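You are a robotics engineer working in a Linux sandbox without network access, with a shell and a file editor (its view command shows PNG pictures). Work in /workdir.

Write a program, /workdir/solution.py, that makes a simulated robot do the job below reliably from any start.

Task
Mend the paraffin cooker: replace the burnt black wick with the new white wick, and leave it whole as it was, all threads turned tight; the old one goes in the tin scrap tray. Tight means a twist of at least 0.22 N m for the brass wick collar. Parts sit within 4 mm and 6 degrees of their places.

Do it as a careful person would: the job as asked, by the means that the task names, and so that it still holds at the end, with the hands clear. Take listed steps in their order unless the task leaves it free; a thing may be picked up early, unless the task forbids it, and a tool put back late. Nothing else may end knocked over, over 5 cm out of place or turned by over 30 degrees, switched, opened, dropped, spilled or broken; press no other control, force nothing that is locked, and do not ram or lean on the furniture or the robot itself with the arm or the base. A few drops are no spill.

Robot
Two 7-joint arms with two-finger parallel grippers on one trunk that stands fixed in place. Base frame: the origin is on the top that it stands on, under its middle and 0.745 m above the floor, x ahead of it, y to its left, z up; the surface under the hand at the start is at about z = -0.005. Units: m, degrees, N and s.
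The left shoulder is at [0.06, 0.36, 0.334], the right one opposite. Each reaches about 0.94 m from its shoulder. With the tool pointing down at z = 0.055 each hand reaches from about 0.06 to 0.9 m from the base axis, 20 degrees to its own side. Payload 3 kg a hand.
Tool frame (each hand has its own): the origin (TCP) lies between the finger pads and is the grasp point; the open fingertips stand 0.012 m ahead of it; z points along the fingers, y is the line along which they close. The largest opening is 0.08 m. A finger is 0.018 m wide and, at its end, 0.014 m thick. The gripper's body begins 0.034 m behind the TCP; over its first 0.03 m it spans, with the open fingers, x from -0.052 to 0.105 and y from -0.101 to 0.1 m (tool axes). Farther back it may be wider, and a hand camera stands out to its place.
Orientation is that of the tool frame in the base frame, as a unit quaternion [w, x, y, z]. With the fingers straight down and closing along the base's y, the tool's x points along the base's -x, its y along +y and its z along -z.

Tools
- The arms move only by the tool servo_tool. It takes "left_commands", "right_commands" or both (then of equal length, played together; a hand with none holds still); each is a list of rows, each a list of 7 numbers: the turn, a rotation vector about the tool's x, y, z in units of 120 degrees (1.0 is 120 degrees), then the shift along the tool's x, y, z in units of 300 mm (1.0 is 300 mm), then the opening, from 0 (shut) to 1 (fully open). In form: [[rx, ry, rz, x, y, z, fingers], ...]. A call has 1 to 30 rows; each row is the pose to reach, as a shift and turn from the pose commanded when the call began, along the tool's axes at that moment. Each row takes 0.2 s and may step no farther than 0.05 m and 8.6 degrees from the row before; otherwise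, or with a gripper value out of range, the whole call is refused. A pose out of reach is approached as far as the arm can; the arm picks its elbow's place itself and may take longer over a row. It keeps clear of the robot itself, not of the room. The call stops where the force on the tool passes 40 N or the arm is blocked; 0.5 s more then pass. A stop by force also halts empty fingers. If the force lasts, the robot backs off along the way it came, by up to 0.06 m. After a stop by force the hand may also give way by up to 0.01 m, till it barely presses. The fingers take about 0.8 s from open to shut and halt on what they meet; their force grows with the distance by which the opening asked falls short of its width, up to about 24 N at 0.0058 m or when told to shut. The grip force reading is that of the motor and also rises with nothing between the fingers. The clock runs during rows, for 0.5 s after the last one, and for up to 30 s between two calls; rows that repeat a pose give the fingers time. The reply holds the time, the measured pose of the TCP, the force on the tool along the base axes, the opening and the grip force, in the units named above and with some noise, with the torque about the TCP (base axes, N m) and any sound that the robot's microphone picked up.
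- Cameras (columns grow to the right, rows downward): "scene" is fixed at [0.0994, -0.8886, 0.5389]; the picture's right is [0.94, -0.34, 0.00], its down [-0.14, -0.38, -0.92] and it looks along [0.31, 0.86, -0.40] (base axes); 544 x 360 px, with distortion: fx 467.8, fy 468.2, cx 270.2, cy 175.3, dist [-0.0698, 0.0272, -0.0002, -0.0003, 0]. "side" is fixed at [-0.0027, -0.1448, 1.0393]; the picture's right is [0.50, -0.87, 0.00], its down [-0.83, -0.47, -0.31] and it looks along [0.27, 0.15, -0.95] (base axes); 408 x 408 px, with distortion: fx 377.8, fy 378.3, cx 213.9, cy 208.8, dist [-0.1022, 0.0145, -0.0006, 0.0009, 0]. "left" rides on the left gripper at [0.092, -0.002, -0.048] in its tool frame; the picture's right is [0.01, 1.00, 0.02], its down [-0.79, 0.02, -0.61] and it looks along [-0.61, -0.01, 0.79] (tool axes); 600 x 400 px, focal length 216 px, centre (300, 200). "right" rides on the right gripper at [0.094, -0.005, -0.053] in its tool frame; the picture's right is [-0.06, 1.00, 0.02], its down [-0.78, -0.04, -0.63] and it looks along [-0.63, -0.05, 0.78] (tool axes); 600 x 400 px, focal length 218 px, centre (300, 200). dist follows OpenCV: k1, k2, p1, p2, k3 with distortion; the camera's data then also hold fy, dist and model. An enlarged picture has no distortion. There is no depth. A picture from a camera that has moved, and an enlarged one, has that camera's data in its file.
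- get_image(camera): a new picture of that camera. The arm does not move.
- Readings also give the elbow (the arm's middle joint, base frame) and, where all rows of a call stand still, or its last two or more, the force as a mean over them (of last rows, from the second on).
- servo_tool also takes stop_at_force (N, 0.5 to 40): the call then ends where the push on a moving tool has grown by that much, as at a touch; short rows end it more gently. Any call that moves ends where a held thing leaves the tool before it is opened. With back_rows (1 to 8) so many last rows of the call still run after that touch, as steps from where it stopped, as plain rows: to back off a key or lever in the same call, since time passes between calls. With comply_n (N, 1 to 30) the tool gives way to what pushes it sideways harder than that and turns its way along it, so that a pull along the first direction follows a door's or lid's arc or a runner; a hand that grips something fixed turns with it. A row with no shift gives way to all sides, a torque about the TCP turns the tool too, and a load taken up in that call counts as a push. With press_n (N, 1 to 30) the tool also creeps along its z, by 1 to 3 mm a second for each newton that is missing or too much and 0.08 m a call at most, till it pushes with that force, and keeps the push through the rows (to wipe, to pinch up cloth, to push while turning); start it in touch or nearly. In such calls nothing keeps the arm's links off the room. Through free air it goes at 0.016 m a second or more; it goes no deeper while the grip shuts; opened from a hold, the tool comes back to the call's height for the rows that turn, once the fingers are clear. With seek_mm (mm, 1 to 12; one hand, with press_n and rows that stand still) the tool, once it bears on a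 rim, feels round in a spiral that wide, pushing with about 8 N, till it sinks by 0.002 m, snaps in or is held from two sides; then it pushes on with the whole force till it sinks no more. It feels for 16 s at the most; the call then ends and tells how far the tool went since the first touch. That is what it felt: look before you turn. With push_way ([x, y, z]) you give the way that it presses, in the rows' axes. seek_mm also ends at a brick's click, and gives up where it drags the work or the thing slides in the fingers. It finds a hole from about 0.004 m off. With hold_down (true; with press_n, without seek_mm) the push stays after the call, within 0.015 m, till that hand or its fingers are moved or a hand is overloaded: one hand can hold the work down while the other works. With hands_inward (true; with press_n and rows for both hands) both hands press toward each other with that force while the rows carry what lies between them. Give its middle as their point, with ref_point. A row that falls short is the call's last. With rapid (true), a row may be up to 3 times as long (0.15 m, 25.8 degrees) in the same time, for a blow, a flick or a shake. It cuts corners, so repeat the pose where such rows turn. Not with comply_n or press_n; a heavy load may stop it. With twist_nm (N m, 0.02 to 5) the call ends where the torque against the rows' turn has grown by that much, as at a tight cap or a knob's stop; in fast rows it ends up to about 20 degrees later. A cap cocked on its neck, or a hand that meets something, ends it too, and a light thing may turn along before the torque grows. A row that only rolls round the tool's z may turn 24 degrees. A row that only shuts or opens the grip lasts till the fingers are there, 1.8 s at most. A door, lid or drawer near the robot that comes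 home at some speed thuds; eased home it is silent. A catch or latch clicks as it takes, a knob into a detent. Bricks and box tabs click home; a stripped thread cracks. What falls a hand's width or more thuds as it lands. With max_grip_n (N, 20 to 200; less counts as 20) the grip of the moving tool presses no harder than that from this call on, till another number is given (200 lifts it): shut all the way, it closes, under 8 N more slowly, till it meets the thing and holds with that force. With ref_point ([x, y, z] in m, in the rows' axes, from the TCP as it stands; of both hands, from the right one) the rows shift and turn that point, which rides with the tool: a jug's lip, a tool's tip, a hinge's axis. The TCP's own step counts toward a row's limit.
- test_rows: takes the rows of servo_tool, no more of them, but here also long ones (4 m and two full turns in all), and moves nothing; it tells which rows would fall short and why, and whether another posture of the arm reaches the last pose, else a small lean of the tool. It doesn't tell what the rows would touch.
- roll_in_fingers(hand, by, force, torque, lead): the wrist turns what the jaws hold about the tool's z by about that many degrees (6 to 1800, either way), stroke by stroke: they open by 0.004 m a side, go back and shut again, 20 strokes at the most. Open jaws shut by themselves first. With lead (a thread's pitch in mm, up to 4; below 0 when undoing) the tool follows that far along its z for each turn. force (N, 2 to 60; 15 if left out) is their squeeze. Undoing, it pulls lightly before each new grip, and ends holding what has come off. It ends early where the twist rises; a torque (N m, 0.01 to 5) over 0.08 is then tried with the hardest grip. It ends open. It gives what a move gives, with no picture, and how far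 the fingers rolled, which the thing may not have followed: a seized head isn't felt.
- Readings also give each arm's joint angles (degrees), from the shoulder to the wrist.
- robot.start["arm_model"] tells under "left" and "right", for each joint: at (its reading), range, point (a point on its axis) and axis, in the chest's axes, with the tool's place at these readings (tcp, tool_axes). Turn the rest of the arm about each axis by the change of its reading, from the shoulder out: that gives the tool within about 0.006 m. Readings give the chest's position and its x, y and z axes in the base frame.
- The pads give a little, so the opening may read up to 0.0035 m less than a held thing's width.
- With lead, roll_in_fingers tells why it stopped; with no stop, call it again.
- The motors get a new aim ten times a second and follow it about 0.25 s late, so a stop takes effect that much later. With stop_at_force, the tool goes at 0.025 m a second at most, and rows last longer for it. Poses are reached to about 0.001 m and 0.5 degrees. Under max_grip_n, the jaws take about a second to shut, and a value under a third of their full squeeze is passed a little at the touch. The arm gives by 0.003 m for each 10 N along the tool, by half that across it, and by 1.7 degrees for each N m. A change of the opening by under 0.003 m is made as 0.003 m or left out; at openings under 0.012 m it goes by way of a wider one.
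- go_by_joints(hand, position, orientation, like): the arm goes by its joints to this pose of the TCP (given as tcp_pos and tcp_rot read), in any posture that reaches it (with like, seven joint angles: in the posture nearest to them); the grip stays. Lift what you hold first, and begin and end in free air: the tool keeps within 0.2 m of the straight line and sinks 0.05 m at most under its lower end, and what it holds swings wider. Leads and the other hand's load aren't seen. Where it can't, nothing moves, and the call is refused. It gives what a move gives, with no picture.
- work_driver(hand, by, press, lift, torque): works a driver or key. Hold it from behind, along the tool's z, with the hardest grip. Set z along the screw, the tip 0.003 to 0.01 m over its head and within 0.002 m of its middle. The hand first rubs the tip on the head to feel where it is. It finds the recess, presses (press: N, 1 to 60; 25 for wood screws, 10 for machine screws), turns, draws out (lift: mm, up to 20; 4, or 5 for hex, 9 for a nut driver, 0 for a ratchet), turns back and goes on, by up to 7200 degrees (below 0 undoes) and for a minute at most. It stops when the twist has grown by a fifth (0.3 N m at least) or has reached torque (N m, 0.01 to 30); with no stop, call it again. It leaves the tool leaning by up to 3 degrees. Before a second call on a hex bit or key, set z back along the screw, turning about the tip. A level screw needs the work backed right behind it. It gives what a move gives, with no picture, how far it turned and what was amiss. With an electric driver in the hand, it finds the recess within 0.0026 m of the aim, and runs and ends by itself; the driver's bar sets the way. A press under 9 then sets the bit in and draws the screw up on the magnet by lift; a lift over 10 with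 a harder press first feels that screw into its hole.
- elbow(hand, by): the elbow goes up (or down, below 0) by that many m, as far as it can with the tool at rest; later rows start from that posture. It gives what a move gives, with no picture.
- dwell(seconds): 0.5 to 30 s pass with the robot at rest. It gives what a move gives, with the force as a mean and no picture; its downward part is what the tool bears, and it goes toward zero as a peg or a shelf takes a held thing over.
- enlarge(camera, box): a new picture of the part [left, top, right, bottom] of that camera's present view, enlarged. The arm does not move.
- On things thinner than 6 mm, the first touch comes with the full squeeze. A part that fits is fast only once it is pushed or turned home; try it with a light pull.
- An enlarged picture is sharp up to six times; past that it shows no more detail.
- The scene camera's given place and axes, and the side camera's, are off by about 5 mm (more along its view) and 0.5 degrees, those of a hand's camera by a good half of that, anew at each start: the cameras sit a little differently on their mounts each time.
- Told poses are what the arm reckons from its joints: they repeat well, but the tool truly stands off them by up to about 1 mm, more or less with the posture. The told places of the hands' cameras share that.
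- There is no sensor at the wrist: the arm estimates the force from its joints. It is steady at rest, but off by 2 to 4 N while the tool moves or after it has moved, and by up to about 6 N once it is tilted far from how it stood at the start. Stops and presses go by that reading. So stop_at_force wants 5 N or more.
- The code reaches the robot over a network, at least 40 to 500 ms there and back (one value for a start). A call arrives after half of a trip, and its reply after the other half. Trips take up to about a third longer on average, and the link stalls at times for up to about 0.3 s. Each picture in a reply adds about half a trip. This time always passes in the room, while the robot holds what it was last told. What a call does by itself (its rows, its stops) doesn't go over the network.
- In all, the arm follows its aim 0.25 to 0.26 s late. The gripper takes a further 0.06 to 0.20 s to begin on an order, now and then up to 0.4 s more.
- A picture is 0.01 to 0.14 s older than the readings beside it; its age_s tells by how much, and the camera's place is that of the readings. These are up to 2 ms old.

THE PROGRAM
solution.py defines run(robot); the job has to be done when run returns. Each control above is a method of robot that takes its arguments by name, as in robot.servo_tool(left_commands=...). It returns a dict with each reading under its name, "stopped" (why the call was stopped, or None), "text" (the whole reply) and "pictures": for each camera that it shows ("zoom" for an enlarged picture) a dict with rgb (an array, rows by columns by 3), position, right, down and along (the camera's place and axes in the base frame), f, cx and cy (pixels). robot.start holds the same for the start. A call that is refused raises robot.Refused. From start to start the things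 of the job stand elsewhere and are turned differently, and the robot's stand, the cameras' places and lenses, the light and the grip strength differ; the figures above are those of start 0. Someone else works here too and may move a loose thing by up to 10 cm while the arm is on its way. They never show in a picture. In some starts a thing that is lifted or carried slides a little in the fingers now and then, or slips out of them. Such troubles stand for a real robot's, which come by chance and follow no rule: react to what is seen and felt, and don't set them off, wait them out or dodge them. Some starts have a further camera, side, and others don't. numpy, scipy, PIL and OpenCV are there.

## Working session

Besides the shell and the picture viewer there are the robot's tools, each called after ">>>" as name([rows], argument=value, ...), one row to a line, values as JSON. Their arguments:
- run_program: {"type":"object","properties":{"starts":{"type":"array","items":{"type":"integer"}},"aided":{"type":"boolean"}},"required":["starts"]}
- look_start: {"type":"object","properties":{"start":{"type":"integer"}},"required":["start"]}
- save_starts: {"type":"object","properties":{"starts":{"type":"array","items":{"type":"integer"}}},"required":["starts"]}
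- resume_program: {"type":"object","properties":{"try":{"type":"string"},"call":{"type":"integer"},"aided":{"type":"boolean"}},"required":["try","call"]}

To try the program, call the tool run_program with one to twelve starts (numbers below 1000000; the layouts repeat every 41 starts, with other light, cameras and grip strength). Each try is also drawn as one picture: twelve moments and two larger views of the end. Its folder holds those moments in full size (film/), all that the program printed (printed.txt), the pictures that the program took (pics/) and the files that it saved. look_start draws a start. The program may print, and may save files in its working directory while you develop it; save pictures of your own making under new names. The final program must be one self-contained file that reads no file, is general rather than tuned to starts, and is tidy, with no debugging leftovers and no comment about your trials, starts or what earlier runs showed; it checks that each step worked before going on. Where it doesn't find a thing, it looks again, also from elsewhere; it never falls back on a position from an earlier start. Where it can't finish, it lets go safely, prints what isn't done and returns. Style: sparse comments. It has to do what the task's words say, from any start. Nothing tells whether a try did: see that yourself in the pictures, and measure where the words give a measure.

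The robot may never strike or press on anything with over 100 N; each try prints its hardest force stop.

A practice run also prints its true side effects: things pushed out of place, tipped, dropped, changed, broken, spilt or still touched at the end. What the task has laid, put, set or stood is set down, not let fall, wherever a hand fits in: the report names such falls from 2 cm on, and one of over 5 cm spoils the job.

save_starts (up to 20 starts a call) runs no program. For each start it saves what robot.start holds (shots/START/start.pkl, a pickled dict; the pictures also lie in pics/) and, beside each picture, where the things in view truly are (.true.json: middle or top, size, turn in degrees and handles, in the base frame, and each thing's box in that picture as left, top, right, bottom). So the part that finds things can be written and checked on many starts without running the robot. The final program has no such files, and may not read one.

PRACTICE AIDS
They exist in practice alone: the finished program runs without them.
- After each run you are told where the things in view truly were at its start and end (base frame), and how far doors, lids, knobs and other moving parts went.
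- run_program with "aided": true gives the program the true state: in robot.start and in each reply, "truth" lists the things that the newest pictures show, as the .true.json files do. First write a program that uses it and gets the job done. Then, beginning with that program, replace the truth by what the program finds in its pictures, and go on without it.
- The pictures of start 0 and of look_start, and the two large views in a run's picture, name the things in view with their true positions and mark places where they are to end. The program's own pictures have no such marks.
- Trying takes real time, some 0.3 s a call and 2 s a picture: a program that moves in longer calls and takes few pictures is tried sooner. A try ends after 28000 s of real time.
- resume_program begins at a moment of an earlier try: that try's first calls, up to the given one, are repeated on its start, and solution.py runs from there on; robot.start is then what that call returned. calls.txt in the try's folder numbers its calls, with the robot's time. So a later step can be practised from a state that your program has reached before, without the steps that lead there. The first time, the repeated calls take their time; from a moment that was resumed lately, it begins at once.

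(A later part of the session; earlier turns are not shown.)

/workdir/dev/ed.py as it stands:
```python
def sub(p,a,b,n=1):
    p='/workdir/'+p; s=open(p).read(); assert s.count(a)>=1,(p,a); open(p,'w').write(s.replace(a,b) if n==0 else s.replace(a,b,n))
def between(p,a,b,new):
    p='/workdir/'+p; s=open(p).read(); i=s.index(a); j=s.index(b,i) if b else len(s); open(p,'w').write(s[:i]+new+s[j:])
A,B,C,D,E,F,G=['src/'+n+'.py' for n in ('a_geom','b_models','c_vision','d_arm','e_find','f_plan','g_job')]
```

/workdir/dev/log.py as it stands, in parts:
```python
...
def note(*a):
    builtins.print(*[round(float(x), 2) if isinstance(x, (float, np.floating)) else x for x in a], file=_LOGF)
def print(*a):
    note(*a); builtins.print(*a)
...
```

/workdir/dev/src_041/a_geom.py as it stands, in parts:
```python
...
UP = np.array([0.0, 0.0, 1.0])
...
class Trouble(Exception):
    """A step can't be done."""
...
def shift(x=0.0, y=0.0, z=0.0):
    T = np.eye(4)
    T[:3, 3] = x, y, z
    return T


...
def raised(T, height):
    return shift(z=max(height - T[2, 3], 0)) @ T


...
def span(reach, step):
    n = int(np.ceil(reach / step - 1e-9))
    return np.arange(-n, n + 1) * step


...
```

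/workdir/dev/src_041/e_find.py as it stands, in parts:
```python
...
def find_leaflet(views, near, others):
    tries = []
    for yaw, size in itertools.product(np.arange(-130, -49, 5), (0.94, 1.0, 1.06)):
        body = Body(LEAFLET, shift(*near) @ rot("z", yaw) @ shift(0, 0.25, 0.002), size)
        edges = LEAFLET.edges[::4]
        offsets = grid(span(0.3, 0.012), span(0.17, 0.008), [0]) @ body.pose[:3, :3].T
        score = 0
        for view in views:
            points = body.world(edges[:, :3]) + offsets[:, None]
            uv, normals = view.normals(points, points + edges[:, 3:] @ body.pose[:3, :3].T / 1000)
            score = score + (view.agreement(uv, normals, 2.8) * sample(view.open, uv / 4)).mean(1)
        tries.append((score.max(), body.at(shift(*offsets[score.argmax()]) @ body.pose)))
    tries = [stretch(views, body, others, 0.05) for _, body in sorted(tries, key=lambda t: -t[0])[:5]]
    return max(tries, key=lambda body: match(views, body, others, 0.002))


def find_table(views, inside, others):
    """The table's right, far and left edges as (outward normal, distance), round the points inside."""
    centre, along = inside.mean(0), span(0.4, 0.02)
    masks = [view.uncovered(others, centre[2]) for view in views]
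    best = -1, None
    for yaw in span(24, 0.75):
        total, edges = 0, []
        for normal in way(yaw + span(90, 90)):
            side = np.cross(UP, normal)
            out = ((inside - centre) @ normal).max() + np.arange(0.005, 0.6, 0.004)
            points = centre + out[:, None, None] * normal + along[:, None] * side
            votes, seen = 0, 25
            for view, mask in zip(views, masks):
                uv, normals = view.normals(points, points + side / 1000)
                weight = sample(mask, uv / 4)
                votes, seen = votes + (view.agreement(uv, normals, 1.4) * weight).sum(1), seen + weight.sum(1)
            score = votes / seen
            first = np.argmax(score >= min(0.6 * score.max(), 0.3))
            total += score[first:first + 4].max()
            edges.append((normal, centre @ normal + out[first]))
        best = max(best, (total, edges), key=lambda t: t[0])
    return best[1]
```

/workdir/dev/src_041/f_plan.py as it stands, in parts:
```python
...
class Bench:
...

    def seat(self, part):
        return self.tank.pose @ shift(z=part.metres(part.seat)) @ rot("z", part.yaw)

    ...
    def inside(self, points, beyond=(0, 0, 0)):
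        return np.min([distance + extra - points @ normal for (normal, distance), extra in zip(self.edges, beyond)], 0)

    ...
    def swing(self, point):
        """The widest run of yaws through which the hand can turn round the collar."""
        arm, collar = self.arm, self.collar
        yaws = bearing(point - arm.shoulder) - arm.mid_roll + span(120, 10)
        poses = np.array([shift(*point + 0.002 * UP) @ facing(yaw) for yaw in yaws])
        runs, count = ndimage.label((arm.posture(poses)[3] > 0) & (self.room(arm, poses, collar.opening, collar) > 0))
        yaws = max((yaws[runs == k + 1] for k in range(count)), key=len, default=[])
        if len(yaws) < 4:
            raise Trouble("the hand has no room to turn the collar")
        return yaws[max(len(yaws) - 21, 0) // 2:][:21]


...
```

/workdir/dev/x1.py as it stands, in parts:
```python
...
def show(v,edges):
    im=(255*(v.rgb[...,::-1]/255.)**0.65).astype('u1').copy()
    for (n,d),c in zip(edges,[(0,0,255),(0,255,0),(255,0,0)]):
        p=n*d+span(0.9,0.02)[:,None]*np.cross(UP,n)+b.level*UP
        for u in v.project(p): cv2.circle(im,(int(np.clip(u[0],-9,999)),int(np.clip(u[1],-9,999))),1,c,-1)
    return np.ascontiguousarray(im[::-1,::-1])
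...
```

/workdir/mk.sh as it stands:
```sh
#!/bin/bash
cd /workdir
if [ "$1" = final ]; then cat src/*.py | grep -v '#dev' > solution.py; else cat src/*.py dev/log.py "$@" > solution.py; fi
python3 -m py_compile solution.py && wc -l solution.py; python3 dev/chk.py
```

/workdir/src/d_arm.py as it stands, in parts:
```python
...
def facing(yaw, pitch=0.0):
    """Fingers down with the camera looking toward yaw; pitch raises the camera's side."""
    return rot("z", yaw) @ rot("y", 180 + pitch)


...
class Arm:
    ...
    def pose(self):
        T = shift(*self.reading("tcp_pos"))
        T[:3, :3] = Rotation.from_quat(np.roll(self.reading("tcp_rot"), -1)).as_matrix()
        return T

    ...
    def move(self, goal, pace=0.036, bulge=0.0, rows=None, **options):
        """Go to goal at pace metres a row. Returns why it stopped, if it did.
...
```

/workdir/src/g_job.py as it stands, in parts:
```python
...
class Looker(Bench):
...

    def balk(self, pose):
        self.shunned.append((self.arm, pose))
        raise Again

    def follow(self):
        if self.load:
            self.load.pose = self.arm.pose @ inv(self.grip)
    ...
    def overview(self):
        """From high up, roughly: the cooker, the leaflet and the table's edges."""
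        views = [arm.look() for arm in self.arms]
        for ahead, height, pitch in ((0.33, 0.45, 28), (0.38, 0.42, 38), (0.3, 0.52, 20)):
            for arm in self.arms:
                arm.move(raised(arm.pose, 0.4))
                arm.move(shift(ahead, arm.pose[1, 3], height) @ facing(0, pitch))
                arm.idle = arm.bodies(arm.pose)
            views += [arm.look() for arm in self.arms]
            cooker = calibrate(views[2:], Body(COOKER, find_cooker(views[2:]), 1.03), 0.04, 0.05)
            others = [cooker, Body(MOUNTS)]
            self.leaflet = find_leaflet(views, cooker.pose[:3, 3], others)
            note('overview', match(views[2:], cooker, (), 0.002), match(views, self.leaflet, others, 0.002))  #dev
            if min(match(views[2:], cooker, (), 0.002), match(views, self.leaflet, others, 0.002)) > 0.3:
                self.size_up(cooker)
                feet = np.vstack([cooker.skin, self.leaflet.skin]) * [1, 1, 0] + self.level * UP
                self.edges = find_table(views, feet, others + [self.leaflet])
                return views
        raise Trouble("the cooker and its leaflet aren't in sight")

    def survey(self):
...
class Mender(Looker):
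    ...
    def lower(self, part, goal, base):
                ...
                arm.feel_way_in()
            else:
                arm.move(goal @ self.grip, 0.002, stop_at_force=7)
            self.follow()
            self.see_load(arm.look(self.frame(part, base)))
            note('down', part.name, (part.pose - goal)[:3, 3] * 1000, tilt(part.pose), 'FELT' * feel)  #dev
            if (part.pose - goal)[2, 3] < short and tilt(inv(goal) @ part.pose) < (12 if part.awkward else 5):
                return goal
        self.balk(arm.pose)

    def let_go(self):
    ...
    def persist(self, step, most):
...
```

```bash
cd /workdir/dev && export OMP_NUM_THREADS=1 && python3 - <<'EOF'
from ed import *
sub(G, '''        for ahead, height, pitch in ((0.33, 0.45, 28), (0.38, 0.42, 38), (0.3, 0.52, 20)):
            for arm in self.arms:
                arm.move(raised(arm.pose, 0.4))
                arm.move(shift(ahead, arm.pose[1, 3], height) @ facing(0, pitch))
''', '''        for ahead, aside, height, pitch in ((0.33, 0.13, 0.45, 28), (0.38, 0.22, 0.42, 38), (0.32, 0.28, 0.52, 20)):
            for arm, side in zip(self.arms, (1, -1)):
                arm.move(raised(arm.pose, 0.4))
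                arm.move(shift(ahead, side * max(side * arm.pose[1, 3], aside), height) @ facing(0, pitch))
''')
sub(G, '''                feet = np.vstack([cooker.skin, self.leaflet.skin]) * [1, 1, 0] + self.level * UP
                self.edges = find_table(views, feet, others + [self.leaflet])
                return views
        raise Trouble("the cooker and its leaflet aren't in sight")
''', '''                feet = np.vstack([cooker.skin, self.leaflet.skin] + [arm.shoulder for arm in self.arms])
                self.edges = find_table(views, feet * [1, 1, 0] + self.level * UP, others + [self.leaflet])
                if self.edges:
                    return views
        raise Trouble("the cooker, its leaflet and the table's edges aren't all in sight")
''')
sub(E, '''    """The table's right, far and left edges as (outward normal, distance), round the points inside."""
''', '''    """The table's right, far and left edges round the points inside, as (outward normal, distance), if all show."""
''')
sub(E, '''    best = -1, None
    for yaw in span(24, 0.75):
        total, edges = 0, []
''', '''    tries = []
    for yaw in span(24, 0.75):
        marks, edges = [], []
''')
sub(E, '''            total += score[first:first + 4].max()
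''', '''            marks.append(score[first:first + 4].max())
''')
sub(E, '''        best = max(best, (total, edges), key=lambda t: t[0])
    return best[1]
''', '''        tries.append((marks, edges))
    marks, edges = max(tries, key=lambda t: sum(t[0]))
    return edges if min(marks) > 0.1 else []
''')
sub(F, '''            raise Trouble("the hand has no room to turn the collar")
''', '''            self.balk(arm.pose)
''')
sub(G, '''    def balk(self, pose):
        self.shunned.append((self.arm, pose))
        raise Again

''', '')
sub(F, '''    def seat(self, part):
''', '''    def balk(self, pose):
        self.shunned.append((self.arm, pose))
        raise Again

    def seat(self, part):
''')
EOF
cat > sv.py <<'EOF'

def run(robot):
    readings = dict(robot.start)
    b = Mender([Arm(robot, side, readings) for side in ("left", "right")])
    b.persist(lambda: b.survey() or True, 3)
    print([round(e[1], 3) for e in b.edges], [a.stride for a in b.arms])
EOF
cd .. && ./mk.sh dev/sv.py
```

```text
2074 solution.py
```

>>> run_program(starts=[303,308,306,169,182,134], aided=true)

```text
start 303: the program ran to its end; ended at 138 s after 47 calls; force stops 0; side effects: none; picture: runs/045_start303/film.png
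truly, at the start (base frame, m): green paraffin cooker tank middle [0.217, -0.144, 0.041], turned -123.0 degrees; new white wick middle [0.114, 0.162, 0.01], turned -103.0 degrees; flanged outer sleeve middle [0.217, -0.144, 0.107], turned -123.0 degrees; orange burner casing middle [0.217, -0.144, 0.108], turned -123.0 degrees; flame spreader middle [0.217, -0.144, 0.152], turned -123.0 degrees; black pot stand middle [0.217, -0.144, 0.116], turned -123.0 degrees; brass wick collar middle [0.217, -0.144, 0.059], turned -123.0 degrees; tin scrap tray top [0.239, 0.222, -0.003], turned -115.0 degrees; paraffin cooker leaflet middle [0.498, -0.011, 0.137], turned -97.0 degrees
truly, at the end (base frame, m): green paraffin cooker tank middle [0.217, -0.144, 0.041], turned -123.0 degrees; new white wick middle [0.114, 0.162, 0.01], turned -103.0 degrees; flanged outer sleeve middle [0.217, -0.144, 0.107], turned -123.0 degrees; orange burner casing middle [0.217, -0.144, 0.108], turned -123.0 degrees; flame spreader middle [0.217, -0.144, 0.152], turned -123.0 degrees; black pot stand middle [0.217, -0.144, 0.116], turned -123.0 degrees; brass wick collar middle [0.217, -0.144, 0.059], turned -123.0 degrees; tin scrap tray top [0.239, 0.222, -0.003], turned -115.0 degrees; tin scrap tray middle [0.239, 0.222, 0.005], turned -115.0 degrees; paraffin cooker leaflet middle [0.498, -0.011, 0.137], turned -97.0 degrees
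[np.float64(0.633), np.float64(0.62), np.float64(0.657)] [16, 18]

start 308: the program ran to its end; ended at 152 s after 69 calls; force stops 0; side effects: none; picture: runs/045_start308/film.png
truly, at the start (base frame, m): green paraffin cooker tank middle [0.184, 0.159, 0.036], turned -10.0 degrees; new white wick middle [0.235, 0.47, 0.007], turned -146.0 degrees; flanged outer sleeve middle [0.184, 0.159, 0.096], turned -10.0 degrees; orange burner casing middle [0.184, 0.159, 0.097], turned -10.0 degrees; flame spreader middle [0.184, 0.159, 0.137], turned -10.0 degrees; black pot stand middle [0.184, 0.159, 0.104], turned -10.0 degrees; brass wick collar middle [0.184, 0.159, 0.052], turned -10.0 degrees; tin scrap tray top [0.16, 0.572, -0.004], turned -119.0 degrees; paraffin cooker leaflet middle [0.532, 0.364, 0.121], turned -80.0 degrees; tin scrap tray middle [0.16, 0.572, 0.004], turned -119.0 degrees
truly, at the end (base frame, m): green paraffin cooker tank middle [0.184, 0.159, 0.036], turned -10.0 degrees; new white wick middle [0.235, 0.47, 0.007], turned -146.0 degrees; flanged outer sleeve middle [0.184, 0.159, 0.096], turned -10.0 degrees; orange burner casing middle [0.184, 0.159, 0.097], turned -10.0 degrees; flame spreader middle [0.184, 0.159, 0.137], turned -10.0 degrees; black pot stand middle [0.184, 0.159, 0.104], turned -10.0 degrees; brass wick collar middle [0.184, 0.159, 0.052], turned -10.0 degrees; tin scrap tray top [0.16, 0.572, -0.004], turned -119.0 degrees; tin scrap tray middle [0.16, 0.572, 0.004], turned -119.0 degrees; paraffin cooker leaflet middle [0.532, 0.364, 0.121], turned -80.0 degrees
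[np.float64(0.408), np.float64(0.766), np.float64(0.882)] [18, 6]

start 306: the program ran to its end; ended at 134 s after 54 calls; force stops 0; side effects: none; picture: runs/045_start306/film.png
truly, at the start (base frame, m): green paraffin cooker tank middle [0.167, -0.146, 0.035], turned -88.0 degrees; new white wick middle [0.223, 0.102, 0.006], turned 125.0 degrees; flanged outer sleeve middle [0.167, -0.146, 0.095], turned -88.0 degrees; orange burner casing middle [0.167, -0.146, 0.096], turned -88.0 degrees; flame spreader middle [0.167, -0.146, 0.136], turned -88.0 degrees; black pot stand middle [0.167, -0.146, 0.103], turned -88.0 degrees; paraffin cooker leaflet middle [0.503, -0.239, 0.127], turned -79.0 degrees
truly, at the end (base frame, m): green paraffin cooker tank middle [0.167, -0.146, 0.035], turned -88.0 degrees; new white wick middle [0.223, 0.102, 0.006], turned 125.0 degrees; flanged outer sleeve middle [0.167, -0.146, 0.095], turned -88.0 degrees; orange burner casing middle [0.167, -0.146, 0.096], turned -88.0 degrees; flame spreader middle [0.167, -0.146, 0.136], turned -88.0 degrees; black pot stand middle [0.167, -0.146, 0.103], turned -88.0 degrees; tin scrap tray top [0.185, 0.262, -0.005], turned -75.0 degrees; tin scrap tray middle [0.185, 0.262, 0.004], turned -75.0 degrees
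[np.float64(0.761), np.float64(0.686), np.float64(0.522)] [7, 18]

start 169: the program ran to its end; ended at 127 s after 56 calls; force stops 0; side effects: none; picture: runs/045_start169/film.png
truly, at the start (base frame, m): green paraffin cooker tank middle [0.267, -0.235, 0.044], turned -66.0 degrees; new white wick middle [0.173, -0.005, 0.014], turned 95.0 degrees; flanged outer sleeve middle [0.267, -0.235, 0.107], turned -66.0 degrees; orange burner casing middle [0.267, -0.235, 0.108], turned -66.0 degrees; flame spreader middle [0.267, -0.235, 0.15], turned -66.0 degrees; black pot stand middle [0.267, -0.235, 0.115], turned -66.0 degrees; brass wick collar middle [0.267, -0.235, 0.061], turned -66.0 degrees; tin scrap tray top [0.159, 0.161, 0.002], turned -93.0 degrees; paraffin cooker leaflet middle [0.6, -0.13, 0.134], turned -98.0 degrees
truly, at the end (base frame, m): green paraffin cooker tank middle [0.267, -0.235, 0.044], turned -66.0 degrees; new white wick middle [0.173, -0.005, 0.014], turned 95.0 degrees; flanged outer sleeve middle [0.267, -0.235, 0.107], turned -66.0 degrees; orange burner casing middle [0.267, -0.235, 0.108], turned -66.0 degrees; flame spreader middle [0.267, -0.235, 0.15], turned -66.0 degrees; black pot stand middle [0.267, -0.235, 0.115], turned -66.0 degrees; brass wick collar middle [0.267, -0.235, 0.061], turned -66.0 degrees; tin scrap tray top [0.159, 0.161, 0.002], turned -93.0 degrees; tin scrap tray middle [0.159, 0.161, 0.01], turned -93.0 degrees; paraffin cooker leaflet middle [0.6, -0.13, 0.134], turned -98.0 degrees
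[np.float64(0.789), np.float64(0.76), np.float64(0.5)] [6, 18]

start 182: the program ran to its end; ended at 130 s after 57 calls; force stops 0; side effects: none; picture: runs/045_start182/film.png
truly, at the start (base frame, m): green paraffin cooker tank middle [0.352, -0.123, 0.043], turned -99.0 degrees; new white wick middle [0.339, 0.099, 0.013], turned -29.0 degrees; flanged outer sleeve middle [0.352, -0.123, 0.106], turned -99.0 degrees; orange burner casing middle [0.352, -0.123, 0.107], turned -99.0 degrees; flame spreader middle [0.352, -0.123, 0.149], turned -99.0 degrees; black pot stand middle [0.352, -0.123, 0.114], turned -99.0 degrees; brass wick collar middle [0.352, -0.123, 0.06], turned -99.0 degrees; tin scrap tray top [0.177, 0.126, 0.001], turned 158.0 degrees; paraffin cooker leaflet middle [0.621, -0.012, 0.137], turned -83.0 degrees
truly, at the end (base frame, m): green paraffin cooker tank middle [0.352, -0.123, 0.043], turned -99.0 degrees; new white wick middle [0.339, 0.099, 0.013], turned -29.0 degrees; flanged outer sleeve middle [0.352, -0.123, 0.106], turned -99.0 degrees; orange burner casing middle [0.352, -0.123, 0.107], turned -99.0 degrees; flame spreader middle [0.352, -0.123, 0.149], turned -99.0 degrees; black pot stand middle [0.352, -0.123, 0.114], turned -99.0 degrees; brass wick collar middle [0.352, -0.123, 0.06], turned -99.0 degrees; tin scrap tray top [0.177, 0.126, 0.001], turned 158.0 degrees; tin scrap tray middle [0.177, 0.126, 0.01], turned 158.0 degrees; paraffin cooker leaflet middle [0.621, -0.012, 0.137], turned -83.0 degrees
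[np.float64(0.685), np.float64(0.729), np.float64(0.594)] [7, 18]

start 134: the program ran to its end; ended at 160 s after 67 calls; force stops 0; side effects: none; picture: runs/045_start134/film.png
truly, at the start (base frame, m): green paraffin cooker tank middle [0.19, -0.155, 0.037], turned -109.0 degrees; new white wick middle [0.098, 0.042, 0.006], turned 27.0 degrees; flanged outer sleeve middle [0.19, -0.155, 0.103], turned -109.0 degrees; orange burner casing middle [0.19, -0.155, 0.104], turned -109.0 degrees; flame spreader middle [0.19, -0.155, 0.147], turned -109.0 degrees; black pot stand middle [0.19, -0.155, 0.112], turned -109.0 degrees; brass wick collar middle [0.19, -0.155, 0.055], turned -109.0 degrees; tin scrap tray top [0.22, 0.059, -0.006], turned 85.0 degrees; paraffin cooker leaflet middle [0.438, -0.143, 0.133], turned -92.0 degrees; tin scrap tray middle [0.22, 0.059, 0.002], turned 85.0 degrees
truly, at the end (base frame, m): green paraffin cooker tank middle [0.19, -0.155, 0.037], turned -109.0 degrees; new white wick middle [0.098, 0.042, 0.006], turned 27.0 degrees; narrow inner sleeve middle [0.19, -0.155, 0.108], turned -109.0 degrees; flanged outer sleeve middle [0.19, -0.155, 0.103], turned -109.0 degrees; orange burner casing middle [0.19, -0.155, 0.104], turned -109.0 degrees; flame spreader middle [0.19, -0.155, 0.147], turned -109.0 degrees; black pot stand middle [0.19, -0.155, 0.112], turned -109.0 degrees; brass wick collar middle [0.19, -0.155, 0.055], turned -109.0 degrees; tin scrap tray top [0.22, 0.059, -0.006], turned 85.0 degrees; tin scrap tray middle [0.22, 0.059, 0.002], turned 85.0 degrees; paraffin cooker leaflet middle [0.438, -0.143, 0.133], turned -92.0 degrees
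[np.float64(0.87), np.float64(0.603), np.float64(0.413)] [3, 18]
```

```bash
cd /workdir && for s in 303 308 306 169 182 134; do echo "# $s"; grep -E "^overview|^cooker|^orient|confirm|Again|NO WAY|leant" runs/045_start$s/log.txt | sed 's/\[np.float.*//' | cut -c1-140; done
```

```text
# 303
overview 0.62 0.79
orient 0.5 0.29 0.06 err [-0.2  0.5] z 1.0 yaw -0.1 tilt 0 tankyaw -123 rel 0 cz [0.048, 0.07]
cooker 0.7 0.29 0.06 
  confirm tray [13, 14, 15] m 0.97 [239. 222.   5.] tilt 0 scale 1.04 err [0.5 0.5] z -0.9 yaw 0.1 tilt 0
  confirm new wick [16, 17, 18] m 0.89 [114. 163.  10.] tilt 0 scale 1.06 err [-0.   0.6] z -0.4 tilt 0
# 308
overview 0.66 0.72
orient 0.55 0.34 0.26 err [0.1 0.2] z -1.6 yaw -0.4 tilt 0 tankyaw -10 rel 0 cz [0.042, 0.062]
cooker 0.7 0.34 0.26 
  confirm tray [13, 14, 15] m 0.98 [161. 572.   4.] tilt 0 scale 1.03 err [ 0.7 -0.1] z -0.8 yaw 0.2 tilt 0
  confirm new wick [16, 17, 18] m 0.93 [235. 470.   6.] tilt 0 scale 0.97 err [ 0.4 -0.1] z -0.9 tilt 0
# 306
overview 0.62 0.72
orient 0.45 -0.95 -1.3 err [ 0.2 -0.1] z -0.3 yaw 0.5 tilt 0
cooker 0.68 -0.95 -1.3 
  confirm tray [13, 14, 15] m 0.97 [184. 263.   3.] tilt 0 scale 0.99 err [-0.8  1.5] z -0.1 yaw 0.3 tilt 0
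  confirm new wick [16, 17, 18] m 0.9 [223. 102.   6.] tilt 0 scale 0.97 err [-0.4  0.2] z -0.1 tilt 0
# 169
overview 0.62 0.66
orient 0.51 -0.14 -0.61 err [ 0.5 -0. ] z -1.1 yaw -0.0 tilt 0 tankyaw -66 rel 0 cz [0.051, 0.071]
cooker 0.68 -0.14 -0.61 
  confirm tray [13, 14, 15] m 0.96 [159. 162.   9.] tilt 0 scale 0.99 err [-0.4  0.6] z -1.0 yaw -0.4 tilt 0
  confirm new wick [16, 17, 18] m 0.84 [173.  -5.  13.] tilt 0 scale 1.02 err [-0.2 -0.1] z -0.0 tilt 0
# 182
overview 0.63 0.7
orient 0.51 -0.48 -0.81 err [-0.6  0.2] z -0.2 yaw 0.6 tilt 0 tankyaw -99 rel 0 cz [0.05, 0.07]
cooker 0.71 -0.48 -0.81 
  confirm tray [13, 14, 15] m 0.93 [176. 128.  10.] tilt 0 scale 0.97 err [-1.2  1.5] z 0.7 yaw -0.2 tilt 0
  confirm new wick [16, 17, 18] m 0.89 [339.  99.  13.] tilt 0 scale 1.01 err [-0.1  0.2] z -0.2 tilt 0
# 134
overview 0.64 0.76
orient 0.64 -0.66 -0.62 err [-0.3 -0.5] z -0.1 yaw 0.9 tilt 0 tankyaw -109 rel 0 cz [0.045, 0.066]
cooker 0.7 -0.66 -0.62 
  confirm tray [13, 14, 15] m 0.98 [219.  58.   2.] tilt 0 scale 1.0 err [-0.6 -0.7] z 0.3 yaw -0.1 tilt 0
  confirm new wick [16, 17, 18] m 0.84 [98. 42.  6.] tilt 0 scale 1.05 err [0.  0.1] z 0.6 tilt 0
```

```bash
cd /workdir && export OMP_NUM_THREADS=1 && cat > dev/sv2.py <<'EOF'

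_ft, _count = find_table, itertools.count()
def find_table(*a):
    e = _ft(*a); note('edges', [round(float(x[1]), 3) for x in e])
    return e if next(_count) > 1 else []
EOF
./mk.sh dev/sv.py dev/sv2.py
```

```text
2079 solution.py
```

>>> run_program(starts=[134,308], aided=true)

```text
start 134: the program ran to its end; ended at 190 s after 73 calls; force stops 0; side effects: none; picture: runs/046_start134/film.png
truly, at the start (base frame, m): green paraffin cooker tank middle [0.19, -0.155, 0.037], turned -109.0 degrees; new white wick middle [0.098, 0.042, 0.006], turned 27.0 degrees; flanged outer sleeve middle [0.19, -0.155, 0.103], turned -109.0 degrees; orange burner casing middle [0.19, -0.155, 0.104], turned -109.0 degrees; flame spreader middle [0.19, -0.155, 0.147], turned -109.0 degrees; black pot stand middle [0.19, -0.155, 0.112], turned -109.0 degrees; brass wick collar middle [0.19, -0.155, 0.055], turned -109.0 degrees; tin scrap tray top [0.22, 0.059, -0.006], turned 85.0 degrees; paraffin cooker leaflet middle [0.438, -0.143, 0.133], turned -92.0 degrees; tin scrap tray middle [0.22, 0.059, 0.002], turned 85.0 degrees
truly, at the end (base frame, m): green paraffin cooker tank middle [0.19, -0.155, 0.037], turned -109.0 degrees; new white wick middle [0.098, 0.042, 0.006], turned 27.0 degrees; narrow inner sleeve middle [0.19, -0.155, 0.108], turned -109.0 degrees; flanged outer sleeve middle [0.19, -0.155, 0.103], turned -109.0 degrees; orange burner casing middle [0.19, -0.155, 0.104], turned -109.0 degrees; flame spreader middle [0.19, -0.155, 0.147], turned -109.0 degrees; black pot stand middle [0.19, -0.155, 0.112], turned -109.0 degrees; brass wick collar middle [0.19, -0.155, 0.055], turned -109.0 degrees; tin scrap tray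 top [0.22, 0.059, -0.006], turned 85.0 degrees; tin scrap tray middle [0.22, 0.059, 0.002], turned 85.0 degrees; paraffin cooker leaflet middle [0.438, -0.143, 0.133], turned -92.0 degrees
[np.float64(0.87), np.float64(0.6), np.float64(0.417)] [3, 18]

start 308: the program ran to its end; ended at 179 s after 75 calls; force stops 0; side effects: none; picture: runs/046_start308/film.png
truly, at the start (base frame, m): green paraffin cooker tank middle [0.184, 0.159, 0.036], turned -10.0 degrees; new white wick middle [0.235, 0.47, 0.007], turned -146.0 degrees; flanged outer sleeve middle [0.184, 0.159, 0.096], turned -10.0 degrees; orange burner casing middle [0.184, 0.159, 0.097], turned -10.0 degrees; flame spreader middle [0.184, 0.159, 0.137], turned -10.0 degrees; black pot stand middle [0.184, 0.159, 0.104], turned -10.0 degrees; brass wick collar middle [0.184, 0.159, 0.052], turned -10.0 degrees; tin scrap tray top [0.16, 0.572, -0.004], turned -119.0 degrees; paraffin cooker leaflet middle [0.532, 0.364, 0.121], turned -80.0 degrees; tin scrap tray middle [0.16, 0.572, 0.004], turned -119.0 degrees
truly, at the end (base frame, m): green paraffin cooker tank middle [0.184, 0.159, 0.036], turned -10.0 degrees; new white wick middle [0.235, 0.47, 0.007], turned -146.0 degrees; flanged outer sleeve middle [0.184, 0.159, 0.096], turned -10.0 degrees; orange burner casing middle [0.184, 0.159, 0.097], turned -10.0 degrees; flame spreader middle [0.184, 0.159, 0.137], turned -10.0 degrees; black pot stand middle [0.184, 0.159, 0.104], turned -10.0 degrees; brass wick collar middle [0.184, 0.159, 0.052], turned -10.0 degrees; tin scrap tray top [0.16, 0.572, -0.004], turned -119.0 degrees; tin scrap tray middle [0.16, 0.572, 0.004], turned -119.0 degrees; paraffin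 cooker leaflet middle [0.532, 0.364, 0.121], turned -80.0 degrees
[np.float64(0.413), np.float64(0.76), np.float64(0.869)] [18, 6]
```

```bash
cd /workdir && for s in 134 308; do echo "# $s"; grep -E "^overview|^edges|^cooker|^orient|confirm|Again|NO WAY|leant| ! " runs/046_start$s/log.txt | sed 's/\[np.float.*//' | cut -c1-140; done; head -20 runs/046_start134/log.txt | cut -c1-130
```

```text
# 134
overview 0.64 0.77
edges [0.87, 0.604, 0.413]
overview 0.64 0.76
edges [0.87, 0.603, 0.417]
overview 0.64 0.75
edges [0.87, 0.6, 0.417]
      ! left hand out of reach, approached as far as the arm can: row 1
      ! left hand out of reach, approached as far as the arm can: row 1
      ! left hand out of reach, approached as far as the arm can: row 1
      ! right hand out of reach, approached as far as the arm can: row 1
      ! right hand out of reach, approached as far as the arm can: row 1
orient 0.62 -0.25 -0.17 err [-0.2 -0.5] z -0.2 yaw 0.4 tilt 0 tankyaw -109 rel 0 cz [0.045, 0.066]
cooker 0.71 -0.25 -0.17 
  confirm tray [17, 18, 19] m 0.98 [220.  58.   2.] tilt 0 scale 1.0 err [-0.5 -0.7] z -0.0 yaw -0.1 tilt 0
  confirm new wick [20, 21, 22] m 0.82 [98. 42.  7.] tilt 0 scale 1.05 err [0.3 0. ] z 1.0 tilt 0
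# 308
overview 0.62 0.71
edges [0.413, 0.763, 0.869]
overview 0.63 0.71
edges [0.413, 0.763, 0.868]
overview 0.62 0.7
edges [0.413, 0.76, 0.869]
      ! right hand out of reach, approached as far as the arm can: row 1
      ! left hand out of reach, approached as far as the arm can: row 1
      ! left hand out of reach, approached as far as the arm can: row 1
      ! right hand out of reach, approached as far as the arm can: row 1
      ! right hand out of reach, approached as far as the arm can: row 1
      ! right hand out of reach, approached as far as the arm can: row 1
orient 0.56 0.25 0.45 err [0.1 0.1] z -1.0 yaw -0.4 tilt 0 tankyaw -10 rel 0 cz [0.042, 0.062]
cooker 0.7 0.25 0.45 
      ! right hand out of reach, approached as far as the arm can: row 1
      ! right hand out of reach, approached as far as the arm can: row 1
      ! right hand out of reach, approached as far as the arm can: row 1
      ! right hand out of reach, approached as far as the arm can: row 1
  confirm tray [17, 18, 19] m 0.97 [161. 572.   4.] tilt 0 scale 1.03 err [ 0.9 -0.2] z -0.2 yaw 0.4 tilt 0
  confirm new wick [20, 21, 22] m 0.92 [236. 470.   6.] tilt 0 scale 0.97 err [ 0.6 -0.2] z -0.6 tilt 0
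       2.8 l n 6 [483.5 -33.5 400.4] yaw -0.0 lean 0.0 0.0 F [-0.3  0.5  0. ] tz -0.14 w 80.0 0 el 0.00 sl 0.06 
       5.2 l n 9 [329.9 129.7 450. ] yaw 0.2 lean -0.1 28.0 F [ 1.4  0.2 -1. ] tz -0.05 w 80.0 0 el 0.00 sl 0.08 
       6.0 r n 1 [ 393.9 -540.1  400. ] yaw 0.1 lean 0.0 0.0 F [-0.4  2.3 -0.5] tz -0.17 w 80.0 0 el 0.01 sl 0.14 
       8.1 r n 7 [ 329.6 -540.3  449.9] yaw 0.1 lean -0.0 27.9 F [ 3.6  2.7 -1.1] tz 0.19 w 80.0 0 el 0.00 sl 0.11 
overview 0.64 0.77
edges [0.87, 0.604, 0.413]
      16.3 l n 6 [380.6 220.4 420.1] yaw -0.2 lean 0.1 38.1 F [ 1.9  0.5 -1.2] tz 0.01 w 80.0 0 el 0.01 sl 0.09 
      17.9 r n 5 [ 380.2 -540.   419.9] yaw -0.1 lean 0.3 38.2 F [ 1.2 -0.2  1.3] tz -0.13 w 80.0 0 el 0.01 sl 0.10 
overview 0.64 0.76
edges [0.87, 0.603, 0.417]
      30.2 l n 7 [319.4 279.8 519.8] yaw 0.1 lean -0.0 19.7 F [ 1.  -1.  -0.7] tz -0.12 w 80.0 0 el 0.04 sl 0.09 
      32.1 r n 6 [ 319.7 -540.5  520.2] yaw 0.2 lean -0.0 20.0 F [ 1.6  2.5 -2. ] tz 0.05 w 80.0 0 el 0.00 sl 0.10 
overview 0.64 0.75
edges [0.87, 0.6, 0.417]
      47.4 r n10 [ 252.9 -590.1  593.9] yaw -50.2 lean -0.3 0.1 F [ 2.4  0.5 -3.4] tz -0.02 w 80.0 0 el 0.02 sl 0.11 
      49.5 l n 6 [355.6 208.2 480. ] yaw -12.1 lean -0.2 16.8 F [0.2 0.3 0.3] tz 0.01 w 80.0 0 el 0.02 sl 0.09 
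      51.3 l n 6 [366.  126.2 441.1] yaw -25.1 lean 0.1 13.3 F [-0.3  0.4  1.3] tz 0.05 w 80.0 0 el 0.00 sl 0.10 
      53.1 l n 6 [348.5  45.5 401.3] yaw -37.3 lean -0.1 9.8 F [ 1.3  0.2 -0.3] tz 0.08 w 80.0 0 el 0.01 sl 0.10 
      55.0 l n 6 [304.6 -24.8 362. ] yaw -50.3 lean -0.1 6.5 F [-0.3 -0.3 -0.2] tz 0.04 w 80.0 0 el 0.01 sl 0.10 
      56.8 l n 6 [239.9 -77.  322.4] yaw -62.8 lean 0.1 3.4 F [-0.5 -0.5 -0.6] tz 0.04 w 80.0 0 el 0.02 sl 0.10 
```

```bash
cd /workdir && grep -B1 -A1 "out of reach" runs/046_start308/log.txt | cut -c1-130 | head -12; grep -c "out of reach" runs/041_start16[0-2]/log.txt runs/042_start134/log.txt; grep -c elbow runs/041_start160/calls.txt runs/042_start134/calls.txt; export OMP_NUM_THREADS=1; ./mk.sh final && python3 dev/chk.py -v; awk 'length > 120' solution.py | wc -l; cp solution.py dev/final_047.py
```

```text
      46.3 r n 9 [ 341.9 -462.3  594.1] yaw -20.0 lean -0.0 0.0 F [-1.1  0.2 -0.3] tz -0.10 w 80.0 0 el 0.12 sl 0.11 
      ! right hand out of reach, approached as far as the arm can: row 1
      53.3 l n19 [154.2 143.  274.2] yaw -119.9 lean -0.3 36.1 F [-0.4 -0.8  0.8] tz 0.04 w 80.0 0 el 0.20 sl 0.07 
      ! left hand out of reach, approached as far as the arm can: row 1
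      58.7 l n15 [199.4 127.2 274.1] yaw -29.7 lean -0.2 36.2 F [-1.8 -0.2 -0.8] tz -0.01 w 80.0 0 el 0.01 sl 0.09 
--
      66.3 l n20 [252.3 590.5 592.3] yaw 50.1 lean 0.2 -0.1 F [ 1.4 -1.1 -0.1] tz -0.15 w 80.0 0 el 0.21 sl 0.11 
      ! left hand out of reach, approached as far as the arm can: row 1
      71.4 r n 8 [ 397.6 -365.   530.3] yaw -1.0 lean 0.1 -0.1 F [-0.9 -1.5  0.5] tz 0.09 w 80.0 0 el 0.01 sl 0.11 
      73.6 r n 8 [ 415.2 -241.8  466.3] yaw 17.9 lean -0.2 0.1 F [-1.2 -0.9  0.2] tz 0.07 w 80.0 0 el 0.04 sl 0.11 
      ! right hand out of reach, approached as far as the arm can: row 1
      76.6 r n 8 [ 386.2 -108.9  402.1] yaw 36.8 lean 0.1 0.3 F [ 0.  -1.7  1. ] tz 0.04 w 80.0 0 el 0.06 sl 0.11 
runs/041_start160/log.txt:50
runs/041_start161/log.txt:45
runs/041_start162/log.txt:52
runs/042_start134/log.txt:93
runs/041_start160/calls.txt:50
runs/042_start134/calls.txt:93
1973 solution.py
long []
0
```

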